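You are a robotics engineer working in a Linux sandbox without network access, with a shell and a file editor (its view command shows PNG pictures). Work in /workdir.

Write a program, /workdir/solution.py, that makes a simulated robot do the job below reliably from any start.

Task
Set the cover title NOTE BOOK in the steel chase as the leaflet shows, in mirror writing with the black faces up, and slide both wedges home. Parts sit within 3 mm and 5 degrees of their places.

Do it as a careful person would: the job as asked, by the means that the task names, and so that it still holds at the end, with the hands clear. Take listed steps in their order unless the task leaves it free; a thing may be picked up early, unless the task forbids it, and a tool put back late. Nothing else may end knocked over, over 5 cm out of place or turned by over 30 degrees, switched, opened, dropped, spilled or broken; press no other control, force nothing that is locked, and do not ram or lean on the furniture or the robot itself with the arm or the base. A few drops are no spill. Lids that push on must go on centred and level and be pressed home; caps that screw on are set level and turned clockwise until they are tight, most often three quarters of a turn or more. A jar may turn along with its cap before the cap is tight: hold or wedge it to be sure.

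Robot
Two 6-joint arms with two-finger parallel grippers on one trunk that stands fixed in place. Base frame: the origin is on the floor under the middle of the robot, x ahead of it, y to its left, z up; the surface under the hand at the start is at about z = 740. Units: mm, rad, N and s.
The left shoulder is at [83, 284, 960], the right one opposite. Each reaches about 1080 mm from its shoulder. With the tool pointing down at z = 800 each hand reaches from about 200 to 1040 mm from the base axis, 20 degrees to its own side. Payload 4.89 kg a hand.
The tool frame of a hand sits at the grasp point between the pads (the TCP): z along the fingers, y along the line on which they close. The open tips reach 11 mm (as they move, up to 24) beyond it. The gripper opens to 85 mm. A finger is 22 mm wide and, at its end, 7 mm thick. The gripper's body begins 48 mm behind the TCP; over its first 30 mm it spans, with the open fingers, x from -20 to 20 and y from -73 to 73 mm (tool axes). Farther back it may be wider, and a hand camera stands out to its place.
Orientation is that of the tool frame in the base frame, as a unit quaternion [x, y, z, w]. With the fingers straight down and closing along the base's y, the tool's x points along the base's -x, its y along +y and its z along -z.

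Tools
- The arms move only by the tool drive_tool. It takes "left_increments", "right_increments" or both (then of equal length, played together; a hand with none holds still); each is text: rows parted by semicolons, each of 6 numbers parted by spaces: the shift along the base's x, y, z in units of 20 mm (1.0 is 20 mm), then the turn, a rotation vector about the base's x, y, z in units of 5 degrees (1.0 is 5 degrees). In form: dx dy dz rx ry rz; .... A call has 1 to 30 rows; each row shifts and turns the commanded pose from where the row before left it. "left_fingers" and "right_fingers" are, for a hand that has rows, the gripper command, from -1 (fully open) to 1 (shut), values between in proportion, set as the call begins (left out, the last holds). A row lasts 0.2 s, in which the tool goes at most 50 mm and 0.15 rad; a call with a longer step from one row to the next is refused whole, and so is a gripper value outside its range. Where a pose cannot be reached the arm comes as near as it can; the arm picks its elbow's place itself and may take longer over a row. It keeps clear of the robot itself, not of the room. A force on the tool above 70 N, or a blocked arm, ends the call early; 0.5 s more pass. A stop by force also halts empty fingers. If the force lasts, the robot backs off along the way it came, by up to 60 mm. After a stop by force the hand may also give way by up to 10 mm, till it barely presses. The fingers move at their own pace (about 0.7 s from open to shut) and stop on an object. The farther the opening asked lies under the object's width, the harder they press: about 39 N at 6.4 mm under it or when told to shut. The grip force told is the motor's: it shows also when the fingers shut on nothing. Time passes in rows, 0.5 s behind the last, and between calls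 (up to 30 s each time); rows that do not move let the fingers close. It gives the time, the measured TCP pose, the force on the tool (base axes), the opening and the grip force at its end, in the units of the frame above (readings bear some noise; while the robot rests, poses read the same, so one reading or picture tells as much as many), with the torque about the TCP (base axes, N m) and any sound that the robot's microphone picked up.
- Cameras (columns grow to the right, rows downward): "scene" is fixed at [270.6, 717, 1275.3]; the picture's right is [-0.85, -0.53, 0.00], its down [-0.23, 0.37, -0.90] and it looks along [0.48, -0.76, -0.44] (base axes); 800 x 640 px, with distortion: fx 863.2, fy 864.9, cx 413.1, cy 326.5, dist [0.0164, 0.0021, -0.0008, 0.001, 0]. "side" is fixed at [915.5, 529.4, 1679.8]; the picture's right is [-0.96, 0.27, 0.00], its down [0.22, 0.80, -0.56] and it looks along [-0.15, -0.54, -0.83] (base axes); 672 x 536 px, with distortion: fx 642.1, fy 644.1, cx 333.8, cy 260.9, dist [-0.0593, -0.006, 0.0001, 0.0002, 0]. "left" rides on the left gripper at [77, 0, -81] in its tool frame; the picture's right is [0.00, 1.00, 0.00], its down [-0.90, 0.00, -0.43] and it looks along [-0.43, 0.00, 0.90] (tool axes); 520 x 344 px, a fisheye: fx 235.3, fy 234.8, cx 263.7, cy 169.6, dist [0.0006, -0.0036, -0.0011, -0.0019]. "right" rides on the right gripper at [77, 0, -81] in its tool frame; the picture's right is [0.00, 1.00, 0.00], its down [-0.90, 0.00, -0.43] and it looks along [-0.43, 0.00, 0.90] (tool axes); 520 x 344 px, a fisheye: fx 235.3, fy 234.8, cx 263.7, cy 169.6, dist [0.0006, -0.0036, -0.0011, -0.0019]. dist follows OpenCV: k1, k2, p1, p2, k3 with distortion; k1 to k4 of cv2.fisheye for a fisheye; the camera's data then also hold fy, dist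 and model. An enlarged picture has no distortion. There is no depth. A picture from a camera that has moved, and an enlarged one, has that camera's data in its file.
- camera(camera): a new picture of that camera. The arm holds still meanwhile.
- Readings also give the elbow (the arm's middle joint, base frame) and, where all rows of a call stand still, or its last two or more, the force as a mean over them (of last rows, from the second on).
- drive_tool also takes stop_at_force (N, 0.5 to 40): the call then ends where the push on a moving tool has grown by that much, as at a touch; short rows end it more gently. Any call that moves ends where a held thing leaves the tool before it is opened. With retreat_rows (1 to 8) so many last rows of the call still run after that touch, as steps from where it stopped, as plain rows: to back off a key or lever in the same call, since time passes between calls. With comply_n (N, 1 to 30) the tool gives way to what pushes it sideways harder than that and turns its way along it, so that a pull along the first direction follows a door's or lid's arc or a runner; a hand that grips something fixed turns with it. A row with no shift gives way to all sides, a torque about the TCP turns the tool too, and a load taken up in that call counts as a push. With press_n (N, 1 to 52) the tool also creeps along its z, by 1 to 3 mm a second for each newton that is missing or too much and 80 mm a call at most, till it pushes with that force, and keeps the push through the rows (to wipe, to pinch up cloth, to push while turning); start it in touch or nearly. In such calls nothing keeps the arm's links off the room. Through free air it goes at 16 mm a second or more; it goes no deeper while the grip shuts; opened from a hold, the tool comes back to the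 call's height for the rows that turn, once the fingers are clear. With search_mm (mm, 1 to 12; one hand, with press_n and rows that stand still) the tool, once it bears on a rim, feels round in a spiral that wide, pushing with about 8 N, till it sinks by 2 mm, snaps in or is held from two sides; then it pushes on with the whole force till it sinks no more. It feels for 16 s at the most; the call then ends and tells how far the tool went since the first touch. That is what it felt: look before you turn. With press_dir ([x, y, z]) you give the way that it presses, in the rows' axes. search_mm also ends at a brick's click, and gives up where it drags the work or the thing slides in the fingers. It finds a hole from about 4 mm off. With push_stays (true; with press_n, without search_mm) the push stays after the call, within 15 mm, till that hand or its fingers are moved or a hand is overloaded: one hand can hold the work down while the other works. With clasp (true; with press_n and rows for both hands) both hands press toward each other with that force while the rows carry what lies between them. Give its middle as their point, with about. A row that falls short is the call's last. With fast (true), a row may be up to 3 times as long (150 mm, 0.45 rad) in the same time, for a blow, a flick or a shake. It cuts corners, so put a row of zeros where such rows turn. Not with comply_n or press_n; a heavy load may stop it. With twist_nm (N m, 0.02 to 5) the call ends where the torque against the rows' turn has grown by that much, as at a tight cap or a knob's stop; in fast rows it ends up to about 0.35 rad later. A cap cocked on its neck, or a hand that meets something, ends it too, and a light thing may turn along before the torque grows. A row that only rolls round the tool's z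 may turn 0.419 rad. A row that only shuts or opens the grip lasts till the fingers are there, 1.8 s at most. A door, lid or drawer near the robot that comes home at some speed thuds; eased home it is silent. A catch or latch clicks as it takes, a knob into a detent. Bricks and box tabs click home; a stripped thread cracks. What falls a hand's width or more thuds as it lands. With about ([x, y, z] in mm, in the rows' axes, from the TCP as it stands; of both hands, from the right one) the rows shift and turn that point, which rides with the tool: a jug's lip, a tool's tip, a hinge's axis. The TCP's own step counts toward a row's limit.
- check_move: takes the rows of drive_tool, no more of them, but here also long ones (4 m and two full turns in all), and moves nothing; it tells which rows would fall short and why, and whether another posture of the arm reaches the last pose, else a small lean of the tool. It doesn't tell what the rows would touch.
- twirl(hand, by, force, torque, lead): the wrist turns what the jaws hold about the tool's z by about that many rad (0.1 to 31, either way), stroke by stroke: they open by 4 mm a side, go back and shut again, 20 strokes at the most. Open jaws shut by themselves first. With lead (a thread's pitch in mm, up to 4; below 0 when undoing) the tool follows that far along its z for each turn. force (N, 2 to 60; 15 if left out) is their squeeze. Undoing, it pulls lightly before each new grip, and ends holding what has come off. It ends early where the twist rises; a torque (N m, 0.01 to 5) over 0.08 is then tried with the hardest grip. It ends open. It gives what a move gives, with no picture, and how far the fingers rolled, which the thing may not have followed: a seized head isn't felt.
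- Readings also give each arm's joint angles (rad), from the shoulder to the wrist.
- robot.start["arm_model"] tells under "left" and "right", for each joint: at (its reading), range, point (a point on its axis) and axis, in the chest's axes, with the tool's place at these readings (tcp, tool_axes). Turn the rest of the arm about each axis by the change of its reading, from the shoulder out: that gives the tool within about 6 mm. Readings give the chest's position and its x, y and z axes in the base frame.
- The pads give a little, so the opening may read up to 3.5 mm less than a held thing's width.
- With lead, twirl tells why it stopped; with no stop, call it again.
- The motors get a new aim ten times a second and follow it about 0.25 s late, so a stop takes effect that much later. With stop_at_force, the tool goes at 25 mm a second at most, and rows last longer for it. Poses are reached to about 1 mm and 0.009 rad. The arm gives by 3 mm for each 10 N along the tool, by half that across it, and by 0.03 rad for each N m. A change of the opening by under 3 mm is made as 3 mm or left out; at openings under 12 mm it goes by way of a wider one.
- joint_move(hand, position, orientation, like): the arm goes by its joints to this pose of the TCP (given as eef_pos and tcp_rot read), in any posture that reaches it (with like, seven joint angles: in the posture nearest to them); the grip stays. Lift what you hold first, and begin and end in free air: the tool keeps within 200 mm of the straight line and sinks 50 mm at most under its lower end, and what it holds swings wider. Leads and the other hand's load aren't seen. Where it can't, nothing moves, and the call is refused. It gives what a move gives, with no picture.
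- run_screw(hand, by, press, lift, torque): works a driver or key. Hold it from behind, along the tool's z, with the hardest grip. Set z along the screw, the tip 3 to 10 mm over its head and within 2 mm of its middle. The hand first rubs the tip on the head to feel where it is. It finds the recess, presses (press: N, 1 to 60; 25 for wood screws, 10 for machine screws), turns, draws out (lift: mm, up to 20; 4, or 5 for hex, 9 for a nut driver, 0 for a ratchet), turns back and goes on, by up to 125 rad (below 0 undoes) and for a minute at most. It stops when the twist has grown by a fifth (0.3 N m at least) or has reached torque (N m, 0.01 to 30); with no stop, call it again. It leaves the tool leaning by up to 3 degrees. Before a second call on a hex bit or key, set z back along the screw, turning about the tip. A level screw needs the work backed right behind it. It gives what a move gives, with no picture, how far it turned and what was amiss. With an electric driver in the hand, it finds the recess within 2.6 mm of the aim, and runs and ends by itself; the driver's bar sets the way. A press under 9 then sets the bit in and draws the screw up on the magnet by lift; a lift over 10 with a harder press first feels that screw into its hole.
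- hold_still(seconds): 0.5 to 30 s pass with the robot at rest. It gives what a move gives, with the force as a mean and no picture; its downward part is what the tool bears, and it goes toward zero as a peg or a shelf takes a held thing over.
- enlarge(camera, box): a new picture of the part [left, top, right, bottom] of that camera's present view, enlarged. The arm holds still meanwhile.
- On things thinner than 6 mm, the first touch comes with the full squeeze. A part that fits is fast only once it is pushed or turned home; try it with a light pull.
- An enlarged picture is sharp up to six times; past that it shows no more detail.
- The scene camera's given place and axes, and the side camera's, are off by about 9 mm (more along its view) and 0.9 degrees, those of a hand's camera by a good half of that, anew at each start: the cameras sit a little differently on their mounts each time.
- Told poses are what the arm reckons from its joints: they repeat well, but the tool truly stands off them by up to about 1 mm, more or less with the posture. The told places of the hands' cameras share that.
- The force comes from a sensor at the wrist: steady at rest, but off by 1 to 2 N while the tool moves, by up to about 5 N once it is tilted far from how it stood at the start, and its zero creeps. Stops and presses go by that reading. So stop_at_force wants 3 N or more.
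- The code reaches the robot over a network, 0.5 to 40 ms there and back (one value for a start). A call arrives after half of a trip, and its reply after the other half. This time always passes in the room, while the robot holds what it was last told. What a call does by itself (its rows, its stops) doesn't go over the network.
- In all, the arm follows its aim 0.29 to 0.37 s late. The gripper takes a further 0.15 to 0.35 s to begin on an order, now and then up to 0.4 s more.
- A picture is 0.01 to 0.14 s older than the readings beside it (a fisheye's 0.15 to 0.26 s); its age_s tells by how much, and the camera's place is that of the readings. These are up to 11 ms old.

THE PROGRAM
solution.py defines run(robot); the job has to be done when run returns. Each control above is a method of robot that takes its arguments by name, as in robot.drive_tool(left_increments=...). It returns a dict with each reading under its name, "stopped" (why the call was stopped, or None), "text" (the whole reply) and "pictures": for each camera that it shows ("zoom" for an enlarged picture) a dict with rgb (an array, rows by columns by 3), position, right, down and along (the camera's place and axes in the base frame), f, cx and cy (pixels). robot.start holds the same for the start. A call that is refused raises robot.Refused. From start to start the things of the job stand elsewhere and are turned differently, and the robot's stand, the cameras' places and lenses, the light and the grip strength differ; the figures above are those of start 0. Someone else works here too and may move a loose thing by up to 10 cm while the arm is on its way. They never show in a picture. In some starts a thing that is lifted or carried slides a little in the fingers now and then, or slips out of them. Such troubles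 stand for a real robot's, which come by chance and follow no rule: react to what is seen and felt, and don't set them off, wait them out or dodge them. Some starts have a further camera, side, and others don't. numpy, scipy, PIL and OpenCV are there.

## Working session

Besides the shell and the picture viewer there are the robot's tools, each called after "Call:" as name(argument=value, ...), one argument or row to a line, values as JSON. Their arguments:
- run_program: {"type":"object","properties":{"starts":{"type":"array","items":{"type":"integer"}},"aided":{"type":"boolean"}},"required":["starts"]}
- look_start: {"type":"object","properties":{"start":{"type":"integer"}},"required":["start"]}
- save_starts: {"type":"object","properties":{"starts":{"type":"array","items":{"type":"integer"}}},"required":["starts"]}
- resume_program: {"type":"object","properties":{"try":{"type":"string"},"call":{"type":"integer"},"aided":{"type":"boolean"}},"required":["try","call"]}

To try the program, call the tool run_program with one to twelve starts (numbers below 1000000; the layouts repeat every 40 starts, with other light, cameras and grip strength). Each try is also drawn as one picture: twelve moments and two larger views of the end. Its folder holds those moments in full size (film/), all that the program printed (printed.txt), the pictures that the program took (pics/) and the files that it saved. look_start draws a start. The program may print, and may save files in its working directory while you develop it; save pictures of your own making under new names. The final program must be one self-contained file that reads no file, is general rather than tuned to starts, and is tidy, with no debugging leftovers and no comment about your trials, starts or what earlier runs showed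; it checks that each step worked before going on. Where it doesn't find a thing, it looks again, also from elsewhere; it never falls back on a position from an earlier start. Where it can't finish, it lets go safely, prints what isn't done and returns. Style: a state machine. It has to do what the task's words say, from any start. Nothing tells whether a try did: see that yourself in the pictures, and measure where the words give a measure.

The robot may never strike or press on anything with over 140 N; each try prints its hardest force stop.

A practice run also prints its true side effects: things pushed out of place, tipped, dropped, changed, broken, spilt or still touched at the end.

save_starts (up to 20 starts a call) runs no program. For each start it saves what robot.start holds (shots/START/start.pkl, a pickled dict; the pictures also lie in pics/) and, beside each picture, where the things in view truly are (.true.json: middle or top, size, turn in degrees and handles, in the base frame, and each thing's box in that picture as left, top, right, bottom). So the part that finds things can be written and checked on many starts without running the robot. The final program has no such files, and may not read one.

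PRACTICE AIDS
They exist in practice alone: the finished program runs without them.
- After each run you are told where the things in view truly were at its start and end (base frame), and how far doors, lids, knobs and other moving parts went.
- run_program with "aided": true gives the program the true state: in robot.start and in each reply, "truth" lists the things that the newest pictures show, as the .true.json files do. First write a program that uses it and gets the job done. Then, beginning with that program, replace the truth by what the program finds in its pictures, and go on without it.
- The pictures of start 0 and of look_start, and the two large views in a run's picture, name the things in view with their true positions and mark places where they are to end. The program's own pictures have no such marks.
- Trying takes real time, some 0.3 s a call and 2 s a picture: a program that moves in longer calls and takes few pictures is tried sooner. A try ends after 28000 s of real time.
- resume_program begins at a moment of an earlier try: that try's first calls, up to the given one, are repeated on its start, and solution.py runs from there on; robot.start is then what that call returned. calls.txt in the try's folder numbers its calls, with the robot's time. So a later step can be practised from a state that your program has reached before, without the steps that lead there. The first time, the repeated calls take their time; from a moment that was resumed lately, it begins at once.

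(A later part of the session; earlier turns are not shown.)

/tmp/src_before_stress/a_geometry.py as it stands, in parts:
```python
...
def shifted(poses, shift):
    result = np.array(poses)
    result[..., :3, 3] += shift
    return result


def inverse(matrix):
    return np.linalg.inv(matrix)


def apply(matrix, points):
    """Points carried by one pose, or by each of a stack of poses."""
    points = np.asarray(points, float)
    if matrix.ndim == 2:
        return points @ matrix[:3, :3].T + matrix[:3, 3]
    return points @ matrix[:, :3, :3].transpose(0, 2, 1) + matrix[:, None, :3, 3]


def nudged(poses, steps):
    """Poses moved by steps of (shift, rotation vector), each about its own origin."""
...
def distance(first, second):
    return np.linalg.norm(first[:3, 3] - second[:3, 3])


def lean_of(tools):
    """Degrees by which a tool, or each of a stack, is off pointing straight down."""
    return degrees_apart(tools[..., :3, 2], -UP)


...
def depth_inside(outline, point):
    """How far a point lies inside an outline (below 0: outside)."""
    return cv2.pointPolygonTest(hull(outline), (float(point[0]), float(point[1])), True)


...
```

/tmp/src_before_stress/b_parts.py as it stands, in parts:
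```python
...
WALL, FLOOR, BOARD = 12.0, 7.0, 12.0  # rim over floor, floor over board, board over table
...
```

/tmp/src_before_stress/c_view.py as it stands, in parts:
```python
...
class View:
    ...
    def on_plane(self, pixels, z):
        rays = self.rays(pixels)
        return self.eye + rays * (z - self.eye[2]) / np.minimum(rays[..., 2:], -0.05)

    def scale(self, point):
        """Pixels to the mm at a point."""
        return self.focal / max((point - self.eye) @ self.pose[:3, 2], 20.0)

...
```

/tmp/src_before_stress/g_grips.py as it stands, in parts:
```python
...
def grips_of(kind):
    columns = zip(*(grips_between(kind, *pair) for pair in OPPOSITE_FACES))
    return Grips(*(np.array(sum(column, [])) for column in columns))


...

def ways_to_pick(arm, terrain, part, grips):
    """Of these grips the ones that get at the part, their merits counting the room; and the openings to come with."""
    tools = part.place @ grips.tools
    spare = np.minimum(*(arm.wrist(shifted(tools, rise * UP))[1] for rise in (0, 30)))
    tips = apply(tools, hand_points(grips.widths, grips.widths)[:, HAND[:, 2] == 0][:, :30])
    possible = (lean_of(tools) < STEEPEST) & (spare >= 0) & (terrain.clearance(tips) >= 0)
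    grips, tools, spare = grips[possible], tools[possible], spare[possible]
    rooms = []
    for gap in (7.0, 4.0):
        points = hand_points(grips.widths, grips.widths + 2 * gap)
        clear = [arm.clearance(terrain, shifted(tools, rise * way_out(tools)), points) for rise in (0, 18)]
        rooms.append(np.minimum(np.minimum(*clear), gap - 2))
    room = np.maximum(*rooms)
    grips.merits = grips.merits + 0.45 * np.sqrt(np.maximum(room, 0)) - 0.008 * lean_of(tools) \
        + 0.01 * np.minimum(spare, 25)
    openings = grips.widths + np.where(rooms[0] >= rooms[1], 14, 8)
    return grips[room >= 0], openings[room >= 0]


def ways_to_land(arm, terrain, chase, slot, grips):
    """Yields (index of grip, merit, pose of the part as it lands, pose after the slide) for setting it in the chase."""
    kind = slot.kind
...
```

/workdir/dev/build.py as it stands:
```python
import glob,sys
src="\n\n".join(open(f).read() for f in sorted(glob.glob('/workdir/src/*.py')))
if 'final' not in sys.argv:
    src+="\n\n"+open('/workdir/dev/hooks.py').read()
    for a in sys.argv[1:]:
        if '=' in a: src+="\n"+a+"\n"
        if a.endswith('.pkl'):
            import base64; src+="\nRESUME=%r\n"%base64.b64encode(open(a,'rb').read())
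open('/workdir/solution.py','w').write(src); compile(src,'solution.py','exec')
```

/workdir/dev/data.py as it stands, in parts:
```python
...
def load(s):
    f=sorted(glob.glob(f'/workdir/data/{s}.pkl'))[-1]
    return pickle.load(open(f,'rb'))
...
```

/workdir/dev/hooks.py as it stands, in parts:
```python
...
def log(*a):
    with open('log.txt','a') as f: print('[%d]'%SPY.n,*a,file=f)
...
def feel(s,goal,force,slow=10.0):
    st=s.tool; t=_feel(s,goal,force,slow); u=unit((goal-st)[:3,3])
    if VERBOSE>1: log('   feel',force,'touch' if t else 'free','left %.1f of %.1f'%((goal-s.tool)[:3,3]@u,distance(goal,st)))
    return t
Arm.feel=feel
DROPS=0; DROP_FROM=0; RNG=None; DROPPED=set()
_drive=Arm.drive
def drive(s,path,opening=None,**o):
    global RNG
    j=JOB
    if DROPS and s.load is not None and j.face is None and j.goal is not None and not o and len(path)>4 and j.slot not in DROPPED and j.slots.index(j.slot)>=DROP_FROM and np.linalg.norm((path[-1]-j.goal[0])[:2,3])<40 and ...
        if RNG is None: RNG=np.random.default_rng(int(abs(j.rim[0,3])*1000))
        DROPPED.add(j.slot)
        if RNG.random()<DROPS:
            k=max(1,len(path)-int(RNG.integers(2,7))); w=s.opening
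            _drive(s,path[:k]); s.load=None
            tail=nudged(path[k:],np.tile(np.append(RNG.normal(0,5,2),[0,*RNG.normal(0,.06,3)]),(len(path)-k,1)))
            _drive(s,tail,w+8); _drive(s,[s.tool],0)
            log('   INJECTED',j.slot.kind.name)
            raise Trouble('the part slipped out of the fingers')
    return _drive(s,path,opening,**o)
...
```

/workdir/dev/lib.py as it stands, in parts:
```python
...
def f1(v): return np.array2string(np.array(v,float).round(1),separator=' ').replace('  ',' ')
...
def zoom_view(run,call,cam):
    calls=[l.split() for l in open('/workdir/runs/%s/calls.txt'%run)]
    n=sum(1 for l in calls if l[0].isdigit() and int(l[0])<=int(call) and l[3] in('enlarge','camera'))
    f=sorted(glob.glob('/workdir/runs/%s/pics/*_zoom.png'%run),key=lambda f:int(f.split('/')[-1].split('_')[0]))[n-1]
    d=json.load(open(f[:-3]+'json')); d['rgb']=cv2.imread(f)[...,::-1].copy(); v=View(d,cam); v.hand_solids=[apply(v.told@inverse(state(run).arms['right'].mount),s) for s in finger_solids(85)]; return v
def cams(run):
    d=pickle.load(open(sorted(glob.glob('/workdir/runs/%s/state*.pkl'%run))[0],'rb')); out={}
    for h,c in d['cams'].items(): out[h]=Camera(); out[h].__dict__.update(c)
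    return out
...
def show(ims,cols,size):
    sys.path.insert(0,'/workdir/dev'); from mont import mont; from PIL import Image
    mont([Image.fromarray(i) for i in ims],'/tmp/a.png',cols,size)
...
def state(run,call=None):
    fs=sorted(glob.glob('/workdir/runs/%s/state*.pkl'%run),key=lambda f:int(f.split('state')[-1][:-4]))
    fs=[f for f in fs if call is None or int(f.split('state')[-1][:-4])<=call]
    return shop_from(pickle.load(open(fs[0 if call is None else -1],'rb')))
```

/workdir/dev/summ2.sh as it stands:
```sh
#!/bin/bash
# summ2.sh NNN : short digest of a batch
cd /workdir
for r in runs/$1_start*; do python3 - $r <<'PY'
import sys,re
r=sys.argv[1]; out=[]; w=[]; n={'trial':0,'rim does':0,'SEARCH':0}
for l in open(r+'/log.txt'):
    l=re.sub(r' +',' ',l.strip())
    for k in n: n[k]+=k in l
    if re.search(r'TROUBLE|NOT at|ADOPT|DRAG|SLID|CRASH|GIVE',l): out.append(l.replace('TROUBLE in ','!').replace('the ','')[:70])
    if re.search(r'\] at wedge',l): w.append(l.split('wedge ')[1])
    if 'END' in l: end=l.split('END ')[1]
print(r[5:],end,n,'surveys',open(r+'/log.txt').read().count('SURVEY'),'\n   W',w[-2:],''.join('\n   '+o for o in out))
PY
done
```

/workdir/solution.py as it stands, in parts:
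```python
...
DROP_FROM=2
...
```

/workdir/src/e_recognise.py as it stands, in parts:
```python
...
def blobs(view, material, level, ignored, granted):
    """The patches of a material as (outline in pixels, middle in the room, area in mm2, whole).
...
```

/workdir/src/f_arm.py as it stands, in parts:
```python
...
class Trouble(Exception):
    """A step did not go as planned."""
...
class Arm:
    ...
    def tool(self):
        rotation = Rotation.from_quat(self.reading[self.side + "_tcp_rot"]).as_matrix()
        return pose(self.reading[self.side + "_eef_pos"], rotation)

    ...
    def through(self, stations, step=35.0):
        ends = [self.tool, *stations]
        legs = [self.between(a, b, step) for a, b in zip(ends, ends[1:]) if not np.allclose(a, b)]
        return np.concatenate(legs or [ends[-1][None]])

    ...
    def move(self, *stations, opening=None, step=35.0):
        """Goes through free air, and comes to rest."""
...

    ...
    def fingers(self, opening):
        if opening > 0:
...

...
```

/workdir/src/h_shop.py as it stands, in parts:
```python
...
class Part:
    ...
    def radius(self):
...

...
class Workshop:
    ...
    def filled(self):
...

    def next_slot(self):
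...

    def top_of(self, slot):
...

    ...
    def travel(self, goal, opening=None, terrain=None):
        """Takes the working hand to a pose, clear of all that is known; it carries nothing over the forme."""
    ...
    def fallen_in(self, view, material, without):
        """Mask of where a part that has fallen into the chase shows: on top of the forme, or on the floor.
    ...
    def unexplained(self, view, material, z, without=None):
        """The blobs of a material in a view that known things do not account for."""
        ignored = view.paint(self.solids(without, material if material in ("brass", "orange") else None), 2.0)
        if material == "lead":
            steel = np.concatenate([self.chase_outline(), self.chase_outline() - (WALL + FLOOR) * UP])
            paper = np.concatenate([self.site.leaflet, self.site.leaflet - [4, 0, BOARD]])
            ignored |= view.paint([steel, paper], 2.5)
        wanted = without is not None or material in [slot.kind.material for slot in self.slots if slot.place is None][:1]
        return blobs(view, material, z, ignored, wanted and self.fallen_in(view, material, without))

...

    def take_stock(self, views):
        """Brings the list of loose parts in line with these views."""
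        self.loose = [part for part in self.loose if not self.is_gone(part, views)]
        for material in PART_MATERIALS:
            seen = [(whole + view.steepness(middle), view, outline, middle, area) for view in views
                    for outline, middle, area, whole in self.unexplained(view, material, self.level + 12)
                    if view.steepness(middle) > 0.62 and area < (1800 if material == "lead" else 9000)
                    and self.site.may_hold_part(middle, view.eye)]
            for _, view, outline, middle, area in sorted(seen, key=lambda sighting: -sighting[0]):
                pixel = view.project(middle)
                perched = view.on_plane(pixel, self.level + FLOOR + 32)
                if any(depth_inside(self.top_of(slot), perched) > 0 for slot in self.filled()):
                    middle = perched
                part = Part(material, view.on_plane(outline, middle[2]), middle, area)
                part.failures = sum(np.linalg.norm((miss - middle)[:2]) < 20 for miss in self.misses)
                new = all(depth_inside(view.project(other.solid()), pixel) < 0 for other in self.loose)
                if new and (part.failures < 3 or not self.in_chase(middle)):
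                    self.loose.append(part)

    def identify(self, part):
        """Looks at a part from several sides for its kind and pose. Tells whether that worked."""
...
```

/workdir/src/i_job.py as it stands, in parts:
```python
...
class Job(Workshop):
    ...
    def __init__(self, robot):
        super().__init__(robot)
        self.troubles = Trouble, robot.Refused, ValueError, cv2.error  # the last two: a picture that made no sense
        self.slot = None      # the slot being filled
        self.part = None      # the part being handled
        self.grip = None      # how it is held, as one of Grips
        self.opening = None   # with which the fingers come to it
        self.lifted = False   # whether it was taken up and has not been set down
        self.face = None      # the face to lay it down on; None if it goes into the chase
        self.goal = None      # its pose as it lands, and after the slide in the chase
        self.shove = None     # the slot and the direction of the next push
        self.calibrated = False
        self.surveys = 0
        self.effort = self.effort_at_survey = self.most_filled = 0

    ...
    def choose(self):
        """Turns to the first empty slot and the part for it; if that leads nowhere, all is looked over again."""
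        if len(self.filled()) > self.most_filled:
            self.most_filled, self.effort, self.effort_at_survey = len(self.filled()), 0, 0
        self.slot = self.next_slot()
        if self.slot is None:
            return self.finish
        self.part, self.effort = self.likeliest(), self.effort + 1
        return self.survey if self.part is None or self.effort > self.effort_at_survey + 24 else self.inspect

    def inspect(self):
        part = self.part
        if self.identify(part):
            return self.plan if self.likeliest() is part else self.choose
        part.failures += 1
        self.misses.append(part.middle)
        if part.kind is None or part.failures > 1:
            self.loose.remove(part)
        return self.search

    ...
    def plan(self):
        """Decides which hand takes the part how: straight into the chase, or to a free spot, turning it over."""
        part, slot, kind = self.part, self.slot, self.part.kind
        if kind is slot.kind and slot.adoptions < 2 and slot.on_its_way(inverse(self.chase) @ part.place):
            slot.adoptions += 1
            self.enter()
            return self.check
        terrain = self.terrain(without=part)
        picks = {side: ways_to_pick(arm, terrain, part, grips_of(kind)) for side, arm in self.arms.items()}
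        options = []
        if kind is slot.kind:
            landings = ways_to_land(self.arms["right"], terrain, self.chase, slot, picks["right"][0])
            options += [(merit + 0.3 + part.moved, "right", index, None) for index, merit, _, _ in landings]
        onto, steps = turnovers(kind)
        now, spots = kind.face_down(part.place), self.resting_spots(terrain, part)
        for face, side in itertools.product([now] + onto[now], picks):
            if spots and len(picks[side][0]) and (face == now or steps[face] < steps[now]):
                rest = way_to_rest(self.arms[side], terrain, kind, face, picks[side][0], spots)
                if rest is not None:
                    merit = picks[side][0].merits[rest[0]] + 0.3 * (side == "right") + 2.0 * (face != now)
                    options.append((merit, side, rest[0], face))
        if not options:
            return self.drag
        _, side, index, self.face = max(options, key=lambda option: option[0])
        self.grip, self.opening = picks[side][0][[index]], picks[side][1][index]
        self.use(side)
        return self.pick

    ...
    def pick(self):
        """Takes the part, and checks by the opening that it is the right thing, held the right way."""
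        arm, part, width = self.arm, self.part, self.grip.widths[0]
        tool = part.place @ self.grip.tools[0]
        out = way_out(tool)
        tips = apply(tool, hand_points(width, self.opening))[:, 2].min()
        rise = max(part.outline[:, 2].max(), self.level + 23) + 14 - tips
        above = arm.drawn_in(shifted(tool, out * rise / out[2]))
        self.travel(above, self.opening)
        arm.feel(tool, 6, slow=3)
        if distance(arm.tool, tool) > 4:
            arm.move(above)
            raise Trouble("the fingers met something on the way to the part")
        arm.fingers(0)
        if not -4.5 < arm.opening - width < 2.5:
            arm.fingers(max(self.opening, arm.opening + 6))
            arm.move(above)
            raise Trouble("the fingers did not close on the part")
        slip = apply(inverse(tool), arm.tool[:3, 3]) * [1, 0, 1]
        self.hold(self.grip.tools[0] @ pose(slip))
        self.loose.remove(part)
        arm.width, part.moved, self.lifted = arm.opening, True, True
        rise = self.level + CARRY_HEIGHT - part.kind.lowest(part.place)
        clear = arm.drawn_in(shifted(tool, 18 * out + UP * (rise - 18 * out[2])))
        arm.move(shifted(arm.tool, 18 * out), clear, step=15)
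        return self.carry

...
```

View /tmp/a.png

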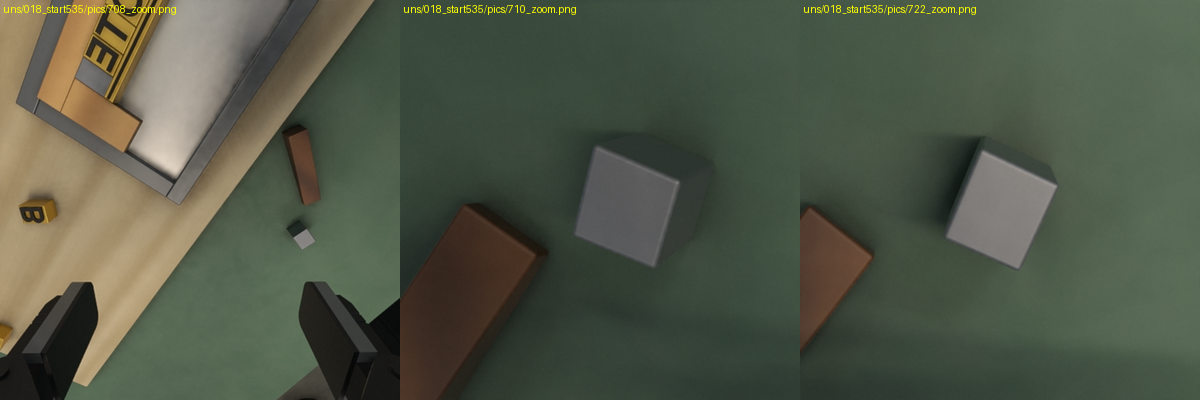

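```bash
cd /workdir; export OMP_NUM_THREADS=1 OPENBLAS_NUM_THREADS=1; cat > /tmp/ed.py <<'E'
import sys; sys.path.insert(0,'/workdir/dev'); from sub import sub
sub('src/h_shop.py','''                perched = view.on_plane(pixel, self.level + FLOOR + 32)
                if any(depth_inside(self.top_of(slot), perched) > 0 for slot in self.filled()):
                    middle = perched
''','''                middle = self.likely_middle(view, pixel)
''')
sub('src/h_shop.py','''    def take_stock(self, views):
''','''    def likely_middle(self, view, pixel):
        """Where a part lies whose middle shows at this pixel: on top of the forme, on the board or on the table."""
        on_forme, on_board, on_table = (view.on_plane(pixel, self.level + z + 12) for z in (FLOOR + 20, 0, -BOARD))
        if any(depth_inside(self.top_of(slot), on_forme) > 0 for slot in self.filled()):
            return on_forme
        return on_board if depth_inside(self.site.board, on_board) > 0 else on_table

    def take_stock(self, views):
''')
sub('src/h_shop.py','''        wanted = without is not None or material in [slot.kind.material for slot in self.slots if slot.place is None][:1]
''','''        slot = self.next_slot()
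        wanted = without is not None or slot is not None and slot.kind.material == material
''')
sub('src/g_grips.py','''def ways_to_pick(arm, terrain, part, grips):
    """Of these grips the ones that get at the part, their merits counting the room; and the openings to come with."""
    tools = part.place @ grips.tools
''','''def ways_to_pick(arm, terrain, part, botched):
    """The grips that get at the part, their merits counting the room; and the openings to come with.

    botched: poses of the tool at which a pick has failed.
    """
    grips = grips_of(part.kind)
    tools = part.place @ grips.tools
''')
sub('src/g_grips.py','''    room = np.maximum(*rooms)
    grips.merits = grips.merits + 0.45 * np.sqrt(np.maximum(room, 0)) - 0.008 * lean_of(tools) \\
        + 0.01 * np.minimum(spare, 25)
    openings = grips.widths + np.where(rooms[0] >= rooms[1], 14, 8)
    return grips[room >= 0], openings[room >= 0]
''','''    room = np.maximum(*rooms)
    botches = sum((np.linalg.norm((tools - tool)[:, :3, 3], axis=1) < 20) & (tools[:, :3, 2] @ tool[:3, 2] > 0.9)
                  & (np.abs(tools[:, :3, 1] @ tool[:3, 1]) > 0.9) for tool in botched)
    grips.merits = grips.merits + 0.45 * np.sqrt(np.maximum(room, 0)) - 0.008 * lean_of(tools) \\
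        + 0.01 * np.minimum(spare, 25) - 0.5 * botches
    openings = grips.widths + np.where(rooms[0] >= rooms[1], 14, 8)
    usable = (room >= 0) & (botches < 2)
    return grips[usable], openings[usable]
''')
sub('src/i_job.py','''ways_to_pick(arm, terrain, part, grips_of(kind))''','''ways_to_pick(arm, terrain, part, self.botched)''')
sub('src/i_job.py','''        self.calibrated = False
        self.surveys = 0
''','''        self.botched = []     # poses of the tool at which a pick for this slot has failed
        self.calibrated = False
        self.surveys = 0
''')
sub('src/i_job.py','''            self.most_filled, self.effort, self.effort_at_survey = len(self.filled()), 0, 0
''','''            self.most_filled, self.effort, self.effort_at_survey, self.botched = len(self.filled()), 0, 0, []
''')
sub('src/i_job.py','''        self.travel(above, self.opening)
        arm.feel(tool, 6, slow=3)
        if distance(arm.tool, tool) > 4:
            arm.move(above)
            raise Trouble("the fingers met something on the way to the part")
        arm.fingers(0)
        if not -4.5 < arm.opening - width < 2.5:
            arm.fingers(max(self.opening, arm.opening + 6))
            arm.move(above)
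            raise Trouble("the fingers did not close on the part")
''','''        self.travel(above, self.opening)
        arm.feel(tool, 6, slow=3)
        arrived = distance(arm.tool, tool) < 4
        if arrived:
            arm.fingers(0)
        if not arrived or not -4.5 < arm.opening - width < 2.5:
            self.botched.append(tool)
            arm.fingers(max(self.opening, arm.opening + 6 * arrived))
            arm.move(above)
            raise Trouble("the fingers did not close on the part" if arrived else "the fingers met something")
''')
sub('src/i_job.py','''    def inspect(self):
        part = self.part
        if self.identify(part):
''','''    def inspect(self):
        """Makes out the part; after a failure with it, first the unknown things beside it."""
        beside = [other for other in self.loose if other.kind is None and not other.failures
                  and np.linalg.norm(other.middle - self.part.middle) < other.radius() + self.part.radius() + 40]
        part = self.part = beside[0] if beside and self.part.kind and self.part.failures else self.part
        if self.identify(part):
''')
# hook
s=open('/workdir/dev/hooks.py').read()
a=s.index("            k=max(1,len(path)-int(RNG.integers(2,7)))"); b=s.index("            log('   INJECTED'")
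s=s[:a]+'''            w=s.opening; top=RNG.random()<ON_TOP and j.filled()
            if top:
                _drive(s,path); q=top[int(RNG.integers(len(top)))]; c=j.top_of(q); p=RNG.dirichlet([1,1,1,1])@c
                g=shifted(s.tool,np.append((p-apply(s.tool,s.load.mean(axis=0)))[:2],0)); _drive(s,s.through([g],20)); tail=[g]
            else:
                k=max(1,len(path)-int(RNG.integers(2,7))); _drive(s,path[:k]); tail=path[k:]
            s.load=None
            e=nudged(tail[-1],np.append(RNG.normal(0,5,2),[0,*RNG.normal(0,.06,3)]))[0]
            _drive(s,s.through([*tail[:-1],e],28) if not top else s.through([e],28),w+8); _drive(s,[s.tool],0)
'''+s[b:].replace("log('   INJECTED',j.slot.kind.name)","log('   INJECTED',j.slot.kind.name,'ON TOP' if top else '')")
s=s.replace("DROPS=0; DROP_FROM=0;","DROPS=0; ON_TOP=0; DROP_FROM=0;")
open('/workdir/dev/hooks.py','w').write(s)
E
python3 /tmp/ed.py; awk 'length>120{print FILENAME": "FNR}' src/*.py
cat > dev/t_ghost.py <<'E'
# false blobs on top of the forme in check pictures
exec(open('/workdir/dev/lib.py').read())
import re,os
n=0;bad=[]
for run in sorted(glob.glob('/workdir/runs/01[467]_start*')):
    name=os.path.basename(run); cam=cams(name)['right']
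    calls=sorted({int(re.match(r'\[(\d+)',l)[1]) for l in open(run+'/log.txt') if re.match(r'\[\d+\] CHOOSE (8|13|14) .* e 1$',l.strip())})
    for c in calls:
        w=state(name,c); v=zoom_view(name,c,cam); n+=1
        for m in ('lead','walnut'):
            a=w.fallen_in(v,m,None).sum()/v.scale(w.rim[:3,3])**2
            if a>30: bad.append((name,c,m,int(a)))
print(n,bad)
E
time python3 dev/t_ghost.py
```

```text
84 [('014_start0', 370, 'lead', 44), ('014_start0', 535, 'lead', 41), ('014_start0', 569, 'lead', 40), ('014_start21', 263, 'lead', 32), ('014_start21', 417, 'lead', 31), ('014_start25', 378, 'lead', 40), ('014_start27', 289, 'lead', 34), ('016_start12', 301, 'lead', 115), ('016_start12', 419, 'lead', 148), ('016_start12', 452, 'lead', 136), ('016_start26', 300, 'lead', 33), ('016_start26', 479, 'lead', 38), ('016_start31', 261, 'lead', 122), ('016_start31', 438, 'lead', 71), ('016_start31', 485, 'lead', 87), ('016_start32', 295, 'lead', 36), ('016_start32', 476, 'lead', 30), ('016_start35', 284, 'lead', 33), ('016_start7', 564, 'lead', 60), ('016_start74', 298, 'lead', 36), ('016_start74', 461, 'lead', 31), ('017_start246', 364, 'lead', 64), ('017_start246', 501, 'lead', 59), ('017_start246', 530, 'lead', 31), ('017_start288', 290, 'lead', 31), ('017_start288', 481, 'lead', 46), ('017_start411', 446, 'lead', 33), ('017_start494', 275, 'lead', 34), ('017_start494', 421, 'lead', 52), ('017_start494', 454, 'lead', 37), ('017_start82', 563, 'lead', 39)]
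real	0m8.096s
user	0m7.322s
sys	0m0.645s
```

```bash
cd /workdir; export OMP_NUM_THREADS=1 OPENBLAS_NUM_THREADS=1; cat > /tmp/t1.py <<'E'
exec(open('/workdir/dev/lib.py').read())
for name,c in (('016_start12',419),('016_start31',261),('016_start12',301)):
    w=state(name,c); v=zoom_view(name,c,cams(name)['right'])
    print([(f1(apply(inverse(w.chase),b[1])),int(b[2])) for b in blobs(v,'lead',w.level+12,np.ones((520,520),bool),w.fallen_in(v,'lead',None))])
E
python3 /tmp/t1.py; python3 dev/build.py DROPS=0.3 ON_TOP=0.6 DROP_FROM=2 KEEP=True MAX_CALLS=1300
```

```text
[]
[]
[]
```

Call:
run_program(
  starts=[876,917,958,999,1015,1057],
  aided=true,
)

```text
start 876: the program ran to its end; ended at 1533 s after 664 calls; force stops 0; side effects: none; picture: runs/019_start876/film.png
truly, at the start (base frame, mm): steel chase middle [781.0, -70.0, 761.0], turned -90.0 degrees; long beech bar middle [958.0, -337.0, 761.0], turned 100.0 degrees; short beech block middle [657.0, -304.0, 760.0], turned 62.0 degrees; lead spacer middle [704.0, 161.0, 761.0], turned 110.0 degrees; brass letter e middle [957.0, 153.0, 764.0], turned 175.0 degrees; brass letter t middle [827.0, 310.0, 764.0], turned -14.0 degrees; brass letter o middle [793.0, 104.0, 764.0], turned 106.0 degrees; brass letter n middle [673.0, 240.0, 764.0], turned 4.0 degrees; lead spacer middle [900.0, 228.0, 761.0], turned 109.0 degrees; brass letter k middle [951.0, -164.0, 764.0], turned -19.0 degrees; brass letter o middle [785.0, 190.0, 764.0], turned -61.0 degrees; brass letter o middle [631.0, 116.0, 752.0], turned 42.0 degrees; brass letter b middle [943.0, 253.0, 764.0], turned -69.0 degrees; brass line rule middle [865.0, -385.0, 764.0], turned 84.0 degrees; short tapered stick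 middle [696.0, -388.0, 761.0], turned -144.0 degrees; long tapered stick middle [811.0, -310.0, 761.0], turned -90.0 degrees
truly, at the end (base frame, mm): steel chase middle [781.0, -70.0, 761.0], turned -90.0 degrees; long beech bar middle [836.0, -51.0, 768.0], turned -90.0 degrees; short beech block middle [797.0, 0.0, 768.0], turned 90.0 degrees; lead spacer middle [814.0, -23.0, 768.0], turned -90.0 degrees; brass letter e middle [814.0, -40.0, 771.0], turned -90.0 degrees; brass letter t middle [814.0, -59.0, 771.0], turned -90.0 degrees; brass letter o middle [814.0, -81.0, 771.0], turned 90.0 degrees; brass letter n middle [814.0, -105.0, 771.0], turned -90.0 degrees; lead spacer middle [780.0, -23.0, 768.0], turned -90.0 degrees; brass letter k middle [780.0, -43.0, 771.0], turned -90.0 degrees; brass letter o middle [780.0, -88.0, 771.0], turned 90.0 degrees; brass letter o middle [780.0, -66.0, 771.0], turned 90.0 degrees; brass letter b middle [780.0, -109.0, 771.0], turned -90.0 degrees; brass line rule middle [797.0, -65.0, 771.0], turned 90.0 degrees; short tapered stick middle [807.0, -129.0, 768.0], turned -90.0 degrees; long tapered stick middle [747.0, -51.0, 768.0], turned -90.0 degrees
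The forme is set and locked.

start 917: the program ran to its end; ended at 1519 s after 660 calls; force stops 0; side effects: none; picture: runs/019_start917/film.png
truly, at the start (base frame, mm): steel chase middle [681.0, -120.0, 761.0], turned -90.0 degrees; long beech bar middle [697.0, -452.0, 761.0], turned -57.0 degrees; short beech block middle [544.0, -192.0, 757.0], turned 110.0 degrees; lead spacer middle [525.0, 80.0, 749.0], turned 115.0 degrees; brass letter e middle [701.0, 248.0, 764.0], turned 163.0 degrees; brass letter t middle [907.0, 151.0, 753.0], turned -82.0 degrees; brass letter o middle [664.0, 38.0, 764.0], turned -54.0 degrees; brass letter n middle [645.0, 253.0, 764.0], turned 100.0 degrees; lead spacer middle [780.0, 249.0, 761.0], turned -91.0 degrees; brass letter k middle [834.0, -17.0, 764.0], turned -90.0 degrees; brass letter o middle [757.0, 161.0, 764.0], turned 30.0 degrees; brass letter o middle [563.0, 235.0, 764.0], turned 160.0 degrees; brass letter b middle [828.0, 175.0, 764.0], turned -132.0 degrees; brass line rule middle [782.0, -367.0, 764.0], turned 83.0 degrees; short tapered stick middle [530.0, -265.0, 755.0], turned -56.0 degrees; long tapered stick middle [661.0, -302.0, 761.0], turned -163.0 degrees
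truly, at the end (base frame, mm): steel chase middle [681.0, -120.0, 761.0], turned -90.0 degrees; long beech bar middle [736.0, -101.0, 768.0], turned -90.0 degrees; short beech block middle [697.0, -50.0, 768.0], turned 90.0 degrees; lead spacer middle [714.0, -73.0, 768.0], turned -90.0 degrees; brass letter e middle [714.0, -91.0, 771.0], turned -90.0 degrees; brass letter t middle [714.0, -109.0, 771.0], turned -90.0 degrees; brass letter o middle [713.0, -131.0, 771.0], turned -90.0 degrees; brass letter n middle [713.0, -155.0, 771.0], turned 90.0 degrees; lead spacer middle [680.0, -73.0, 768.0], turned -90.0 degrees; brass letter k middle [680.0, -94.0, 771.0], turned -90.0 degrees; brass letter o middle [680.0, -116.0, 771.0], turned 90.0 degrees; brass letter o middle [680.0, -138.0, 771.0], turned 90.0 degrees; brass letter b middle [680.0, -159.0, 771.0], turned -90.0 degrees; brass line rule middle [697.0, -115.0, 771.0], turned 90.0 degrees; short tapered stick middle [707.0, -179.0, 768.0], turned -90.0 degrees; long tapered stick middle [647.0, -101.0, 768.0], turned -90.0 degrees
The forme is set and locked.

start 958: the program ran to its end; ended at 3485 s after 976 calls; force stops 0; side effects: none; picture: runs/019_start958/film.png
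truly, at the start (base frame, mm): steel chase middle [631.0, -170.0, 761.0], turned -90.0 degrees; long beech bar middle [803.0, -466.0, 761.0], turned 160.0 degrees; short beech block middle [491.0, -86.0, 749.0], turned -179.0 degrees; lead spacer middle [533.0, 222.0, 761.0], turned 156.0 degrees; brass letter e middle [749.0, 130.0, 764.0], turned 21.0 degrees; brass letter t middle [786.0, 144.0, 764.0], turned -172.0 degrees; brass letter o middle [740.0, 179.0, 764.0], turned 166.0 degrees; brass letter n middle [499.0, 77.0, 759.0], turned -53.0 degrees; lead spacer middle [621.0, 208.0, 761.0], turned 128.0 degrees; brass letter k middle [746.0, -12.0, 764.0], turned -90.0 degrees; brass letter o middle [707.0, 131.0, 764.0], turned -65.0 degrees; brass letter o middle [482.0, -237.0, 753.0], turned -110.0 degrees; brass letter b middle [629.0, -41.0, 764.0], turned -156.0 degrees; brass line rule middle [721.0, -410.0, 764.0], turned -90.0 degrees; short tapered stick middle [532.0, -441.0, 761.0], turned -51.0 degrees; long tapered stick middle [632.0, -446.0, 761.0], turned 66.0 degrees
truly, at the end (base frame, mm): steel chase middle [631.0, -170.0, 761.0], turned -90.0 degrees; long beech bar middle [686.0, -152.0, 768.0], turned 90.0 degrees; short beech block middle [647.0, -100.0, 768.0], turned 90.0 degrees; lead spacer middle [630.0, -123.0, 768.0], turned 90.0 degrees; brass letter e middle [663.0, -141.0, 771.0], turned -90.0 degrees; brass letter t middle [663.0, -160.0, 771.0], turned -90.0 degrees; brass letter o middle [630.0, -166.0, 771.0], turned 90.0 degrees; brass letter n middle [663.0, -206.0, 771.0], turned -90.0 degrees; lead spacer middle [663.0, -123.0, 768.0], turned -90.0 degrees; brass letter k middle [630.0, -144.0, 771.0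], turned -90.0 degrees; brass letter o middle [663.0, -181.0, 771.0], turned -90.0 degrees; brass letter o middle [630.0, -189.0, 771.0], turned -90.0 degrees; brass letter b middle [665.0, -166.0, 794.0], turned -86.0 degrees; brass line rule middle [647.0, -166.0, 771.0], turned 90.0 degrees; short tapered stick middle [532.0, -441.0, 761.0], turned -51.0 degrees; long tapered stick middle [632.0, -446.0, 761.0], turned 66.0 degrees
Not done: T, B, short stick, long stick, wedge, wedge

start 999: the program ran to its end; ended at 1579 s after 717 calls; force stops 0; side effects: none; picture: runs/019_start999/film.png
truly, at the start (base frame, mm): steel chase middle [681.0, -70.0, 761.0], turned -90.0 degrees; long beech bar middle [861.0, -338.0, 761.0], turned 160.0 degrees; short beech block middle [547.0, -150.0, 755.0], turned 5.0 degrees; lead spacer middle [645.0, 61.0, 761.0], turned -20.0 degrees; brass letter e middle [842.0, 291.0, 764.0], turned 98.0 degrees; brass letter t middle [681.0, 135.0, 764.0], turned 11.0 degrees; brass letter o middle [702.0, 197.0, 764.0], turned -9.0 degrees; brass letter n middle [568.0, 100.0, 764.0], turned 66.0 degrees; lead spacer middle [808.0, 241.0, 761.0], turned -80.0 degrees; brass letter k middle [797.0, -194.0, 764.0], turned -23.0 degrees; brass letter o middle [685.0, 282.0, 764.0], turned 45.0 degrees; brass letter o middle [533.0, 257.0, 752.0], turned -63.0 degrees; brass letter b middle [798.0, 310.0, 764.0], turned -162.0 degrees; brass line rule middle [771.0, -310.0, 764.0], turned -90.0 degrees; short tapered stick middle [655.0, -229.0, 761.0], turned 179.0 degrees; long tapered stick middle [661.0, -395.0, 761.0], turned -163.0 degrees
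truly, at the end (base frame, mm): steel chase middle [681.0, -70.0, 761.0], turned -90.0 degrees; long beech bar middle [736.0, -51.0, 768.0], turned -90.0 degrees; short beech block middle [697.0, 0.0, 768.0], turned 90.0 degrees; lead spacer middle [713.0, -23.0, 768.0], turned -90.0 degrees; brass letter e middle [713.0, -41.0, 771.0], turned -90.0 degrees; brass letter t middle [713.0, -60.0, 771.0], turned -90.0 degrees; brass letter o middle [713.0, -81.0, 771.0], turned 90.0 degrees; brass letter n middle [713.0, -105.0, 771.0], turned 90.0 degrees; lead spacer middle [680.0, -23.0, 768.0], turned 90.0 degrees; brass letter k middle [680.0, -44.0, 771.0], turned -90.0 degrees; brass letter o middle [680.0, -88.0, 771.0], turned 90.0 degrees; brass letter o middle [680.0, -66.0, 771.0], turned 90.0 degrees; brass letter b middle [680.0, -109.0, 771.0], turned -90.0 degrees; brass line rule middle [697.0, -66.0, 771.0], turned 90.0 degrees; short tapered stick middle [707.0, -129.0, 768.0], turned -90.0 degrees; long tapered stick middle [647.0, -51.0, 768.0], turned -90.0 degrees
The forme is set and locked.

start 1015: the program ran to its end; ended at 1891 s after 782 calls; force stops 0; side effects: none; picture: runs/019_start1015/film.png
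truly, at the start (base frame, mm): steel chase middle [681.0, -170.0, 761.0], turned -90.0 degrees; long beech bar middle [831.0, -410.0, 761.0], turned -90.0 degrees; short beech block middle [606.0, -362.0, 761.0], turned 56.0 degrees; lead spacer middle [633.0, -7.0, 761.0], turned -106.0 degrees; brass letter e middle [817.0, 90.0, 764.0], turned 134.0 degrees; brass letter t middle [861.0, 63.0, 764.0], turned 49.0 degrees; brass letter o middle [815.0, 203.0, 764.0], turned -68.0 degrees; brass letter n middle [601.0, 193.0, 764.0], turned 174.0 degrees; lead spacer middle [750.0, 209.0, 761.0], turned -86.0 degrees; brass letter k middle [817.0, -236.0, 764.0], turned 113.0 degrees; brass letter o middle [699.0, 208.0, 764.0], turned -85.0 degrees; brass letter o middle [563.0, -270.0, 764.0], turned -80.0 degrees; brass letter b middle [714.0, 17.0, 764.0], turned -55.0 degrees; brass line rule middle [880.0, -493.0, 764.0], turned 112.0 degrees; short tapered stick middle [524.0, -156.0, 755.0], turned -112.0 degrees; long tapered stick middle [753.0, -435.0, 761.0], turned 81.0 degrees
truly, at the end (base frame, mm): steel chase middle [681.0, -170.0, 761.0], turned -90.0 degrees; long beech bar middle [736.0, -152.0, 768.0], turned 90.0 degrees; short beech block middle [696.0, -100.0, 768.0], turned -90.0 degrees; lead spacer middle [713.0, -124.0, 768.0], turned -90.0 degrees; brass letter e middle [817.0, 90.0, 764.0], turned 134.0 degrees; brass letter t middle [861.0, 63.0, 764.0], turned 49.0 degrees; brass letter o middle [815.0, 203.0, 764.0], turned -68.0 degrees; brass letter n middle [601.0, 193.0, 764.0], turned 174.0 degrees; lead spacer middle [750.0, 209.0, 761.0], turned -86.0 degrees; brass letter k middle [817.0, -236.0, 764.0], turned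 113.0 degrees; brass letter o middle [699.0, 208.0, 764.0], turned -85.0 degrees; brass letter o middle [563.0, -270.0, 764.0], turned -80.0 degrees; brass letter b middle [714.0, 17.0, 764.0], turned -55.0 degrees; brass line rule middle [880.0, -493.0, 764.0], turned 112.0 degrees; short tapered stick middle [524.0, -156.0, 755.0], turned -112.0 degrees; long tapered stick middle [753.0, -435.0, 761.0], turned 81.0 degrees
Not done: E, T, O, N, rule, spacer, K, O, O, B, short stick, long stick, wedge, wedge

start 1057: the program ran to its end; ended at 1806 s after 691 calls; force stops 0; side effects: none; picture: runs/019_start1057/film.png
truly, at the start (base frame, mm): steel chase middle [681.0, -120.0, 761.0], turned -90.0 degrees; long beech bar middle [878.0, -409.0, 761.0], turned 176.0 degrees; short beech block middle [546.0, -210.0, 756.0], turned -164.0 degrees; lead spacer middle [663.0, 129.0, 761.0], turned 21.0 degrees; brass letter e middle [810.0, 135.0, 764.0], turned 149.0 degrees; brass letter t middle [743.0, 126.0, 764.0], turned -59.0 degrees; brass letter o middle [865.0, 141.0, 764.0], turned 173.0 degrees; brass letter n middle [563.0, 3.0, 764.0], turned 68.0 degrees; lead spacer middle [692.0, 61.0, 761.0], turned 150.0 degrees; brass letter k middle [848.0, -207.0, 764.0], turned 167.0 degrees; brass letter o middle [690.0, 218.0, 764.0], turned 178.0 degrees; brass letter o middle [566.0, -74.0, 764.0], turned -11.0 degrees; brass letter b middle [816.0, 253.0, 764.0], turned 160.0 degrees; brass line rule middle [831.0, -461.0, 764.0], turned 178.0 degrees; short tapered stick middle [542.0, -352.0, 757.0], turned -68.0 degrees; long tapered stick middle [674.0, -397.0, 761.0], turned 149.0 degrees
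truly, at the end (base frame, mm): steel chase middle [681.0, -120.0, 761.0], turned -90.0 degrees; long beech bar middle [736.0, -101.0, 768.0], turned -90.0 degrees; short beech block middle [697.0, -50.0, 768.0], turned 90.0 degrees; lead spacer middle [680.0, -73.0, 768.0], turned -90.0 degrees; brass letter e middle [713.0, -90.0, 771.0], turned -90.0 degrees; brass letter t middle [713.0, -109.0, 771.0], turned -90.0 degrees; brass letter o middle [713.0, -131.0, 771.0], turned -90.0 degrees; brass letter n middle [713.0, -155.0, 771.0], turned -90.0 degrees; lead spacer middle [713.0, -73.0, 768.0], turned 90.0 degrees; brass letter k middle [680.0, -93.0, 771.0], turned -90.0 degrees; brass letter o middle [680.0, -138.0, 771.0], turned 90.0 degrees; brass letter o middle [680.0, -116.0, 771.0], turned -90.0 degrees; brass letter b middle [680.0, -159.0, 771.0], turned -90.0 degrees; brass line rule middle [697.0, -116.0, 771.0], turned 90.0 degrees; short tapered stick middle [707.0, -179.0, 768.0], turned -90.0 degrees; long tapered stick middle [647.0, -101.0, 768.0], turned -90.0 degrees
The forme is set and locked.
```

```bash
cd /workdir; bash dev/summ2.sh 019 | cut -c1-150 | awk '/^019/{n=0} {if(n++<16)print}'; for r in runs/019_start*; do echo $r; grep -h INJECTED $r/log.txt | tr -s ' ' | tr '\n' ';'; echo; done
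```

```text
019_start1015 calls 782 pics 337 sim 1891.0 real 2076 cpu 570 troubles 1 {'trial': 74, 'rim does': 0, 'SEARCH': 45} surveys 5 
   W [] 
   [123] !pick : part slipped out of fingers
   [176] DRAG [816.6 89.7 763.5] 1
   [280] DRAG [816.9 90.2 763.5] 2
   [396] DRAG [817.2 90.3 763.5] 1
   [516] DRAG [817. 89.9 763.5] 2
   [614] DRAG [816.7 89.7 763.5] 1
   [699] DRAG [817.1 89.8 763.5] 2
   [767] DRAG [816.4 89.7 763.5] 3
   [781] GIVE_UP
019_start1057 calls 691 pics 173 sim 1805.5 real 2217 cpu 555 troubles 3 {'trial': 21, 'rim does': 0, 'SEARCH': 9} surveys 1 
   W ['r0.99 [-0.9 0.3] 0.0deg', 'r1.00 [-0.1 -1.8] 0.0deg'] 
   [207] !carry : part slipped out of fingers
   [263] NOT at E r0.78 [0.3 0.2] 0.0deg | T e d[ 0.5 -0.2 1.1] yaw+0.1 t
   [263] NOT at T r0.73 [0.2 0.2] 0.0deg | T t d[ 0.5 -0.1 1.1] yaw+0.1 t
   [265] NOT at E r0.62 [0.3 0.2] 0.0deg | T e d[ 0.9 -0.6 1.1] yaw-0.0 t
   [265] NOT at T r0.76 [0.2 0.2] 0.0deg | T t d[ 0.9 -0.5 1.1] yaw-0.0 t
   [323] !pick : fingers did not close on part
   [358] DRAG [ 710.1 -100.6 767.3] 3
   [362] ADOPTED
   [388] ADOPTED
   [445] !carry : part slipped out of fingers
   [621] SLID [-3.2 -0.1 10.9] [ 0. 4.5 -0.9] | T stick d[ 0.8 3.5 -9.7] 
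019_start876 calls 664 pics 137 sim 1533.5 real 1636 cpu 194 troubles 4 {'trial': 1, 'rim does': 0, 'SEARCH': 4} surveys 1 
   W ['r1.00 [-1. -0.1] 0.0deg', 'r1.00 [-0.3 -0.9] 0.0deg'] 
   [111] !carry : part slipped out of fingers
   [199] !carry : part slipped out of fingers
   [497] !carry : part slipped out of fingers
   [541] !carry : part slipped out of fingers
019_start917 calls 660 pics 136 sim 1519.2 real 1738 cpu 241 troubles 2 {'trial': 3, 'rim does': 1, 'SEARCH': 2} surveys 1 
   W ['r1.00 [-0.8 0.3] 0.0deg', 'r1.00 [-0.7 -1. ] 0.0deg'] 
   [151] !carry : part slipped out of fingers
   [431] !carry : part slipped out of fingers
019_start958 calls 976 pics 361 sim 3485.2 real 4415 cpu 1867 troubles 5 {'trial': 98, 'rim does': 1, 'SEARCH': 28} surveys 5 
   W [] 
   [108] !carry : part slipped out of fingers
   [264] !carry : part slipped out of fingers
   [359] DRAG [ 676.5 -196.2 772.8] 1
   [482] !pick : fingers met something
   [537] !carry : part slipped out of fingers
   [562] NOT at T r0.64 [0. 0.1] 0.0deg | T t d[0.7 1. 0.9] yaw-0.2 tilt 
   [564] NOT at T r0.68 [0. 0.1] 0.0deg | T t d[0.6 1. 0.9] yaw-0.3 tilt 
   [586] DRAG [ 659.3 -166.5 772.8] 2
   [602] DRAG [ 661.4 -161.3 770.5] 1
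   [676] DRAG [ 682.9 -172.2 771.8] 3
   [690] DRAG [ 661.3 -145.3 771.1] 3
   [706] DRAG [ 685.7 -180.7 756.5] 3
   [748] DRAG [ 683.3 -171.4 769.8] 1
   [806] DRAG [ 669.2 -164.1 772.4] 2
019_start999 calls 717 pics 156 sim 1578.5 real 1746 cpu 190 troubles 8 {'trial': 0, 'rim does': 0, 'SEARCH': 9} surveys 1 
   W ['r0.99 [-0.7 0.3] 0.0deg', 'r1.00 [-0.5 -1. ] 0.0deg'] 
   [60] !carry : part slipped out of fingers
   [69] ADOPTED
   [118] !carry : part slipped out of fingers
   [265] !carry : part slipped out of fingers
   [305] !carry : part slipped out of fingers
   [344] !carry : part slipped out of fingers
   [436] !carry : part slipped out of fingers
   [487] !carry : part slipped out of fingers
   [655] !carry : part slipped out of fingers
runs/019_start1015

runs/019_start1057
[207] INJECTED O ON TOP;
runs/019_start876
[111] INJECTED spacer ;[199] INJECTED E ON TOP;[497] INJECTED B ;[541] INJECTED short stick ON TOP;
runs/019_start917
[151] INJECTED E ;[431] INJECTED O ON TOP;
runs/019_start958
[108] INJECTED spacer ON TOP;[264] INJECTED rule ON TOP;[537] INJECTED B ON TOP;
runs/019_start999
[118] INJECTED spacer ON TOP;[265] INJECTED O ON TOP;[305] INJECTED N ;[344] INJECTED rule ;[436] INJECTED K ;[655] INJECTED wedge ON TOP;
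```

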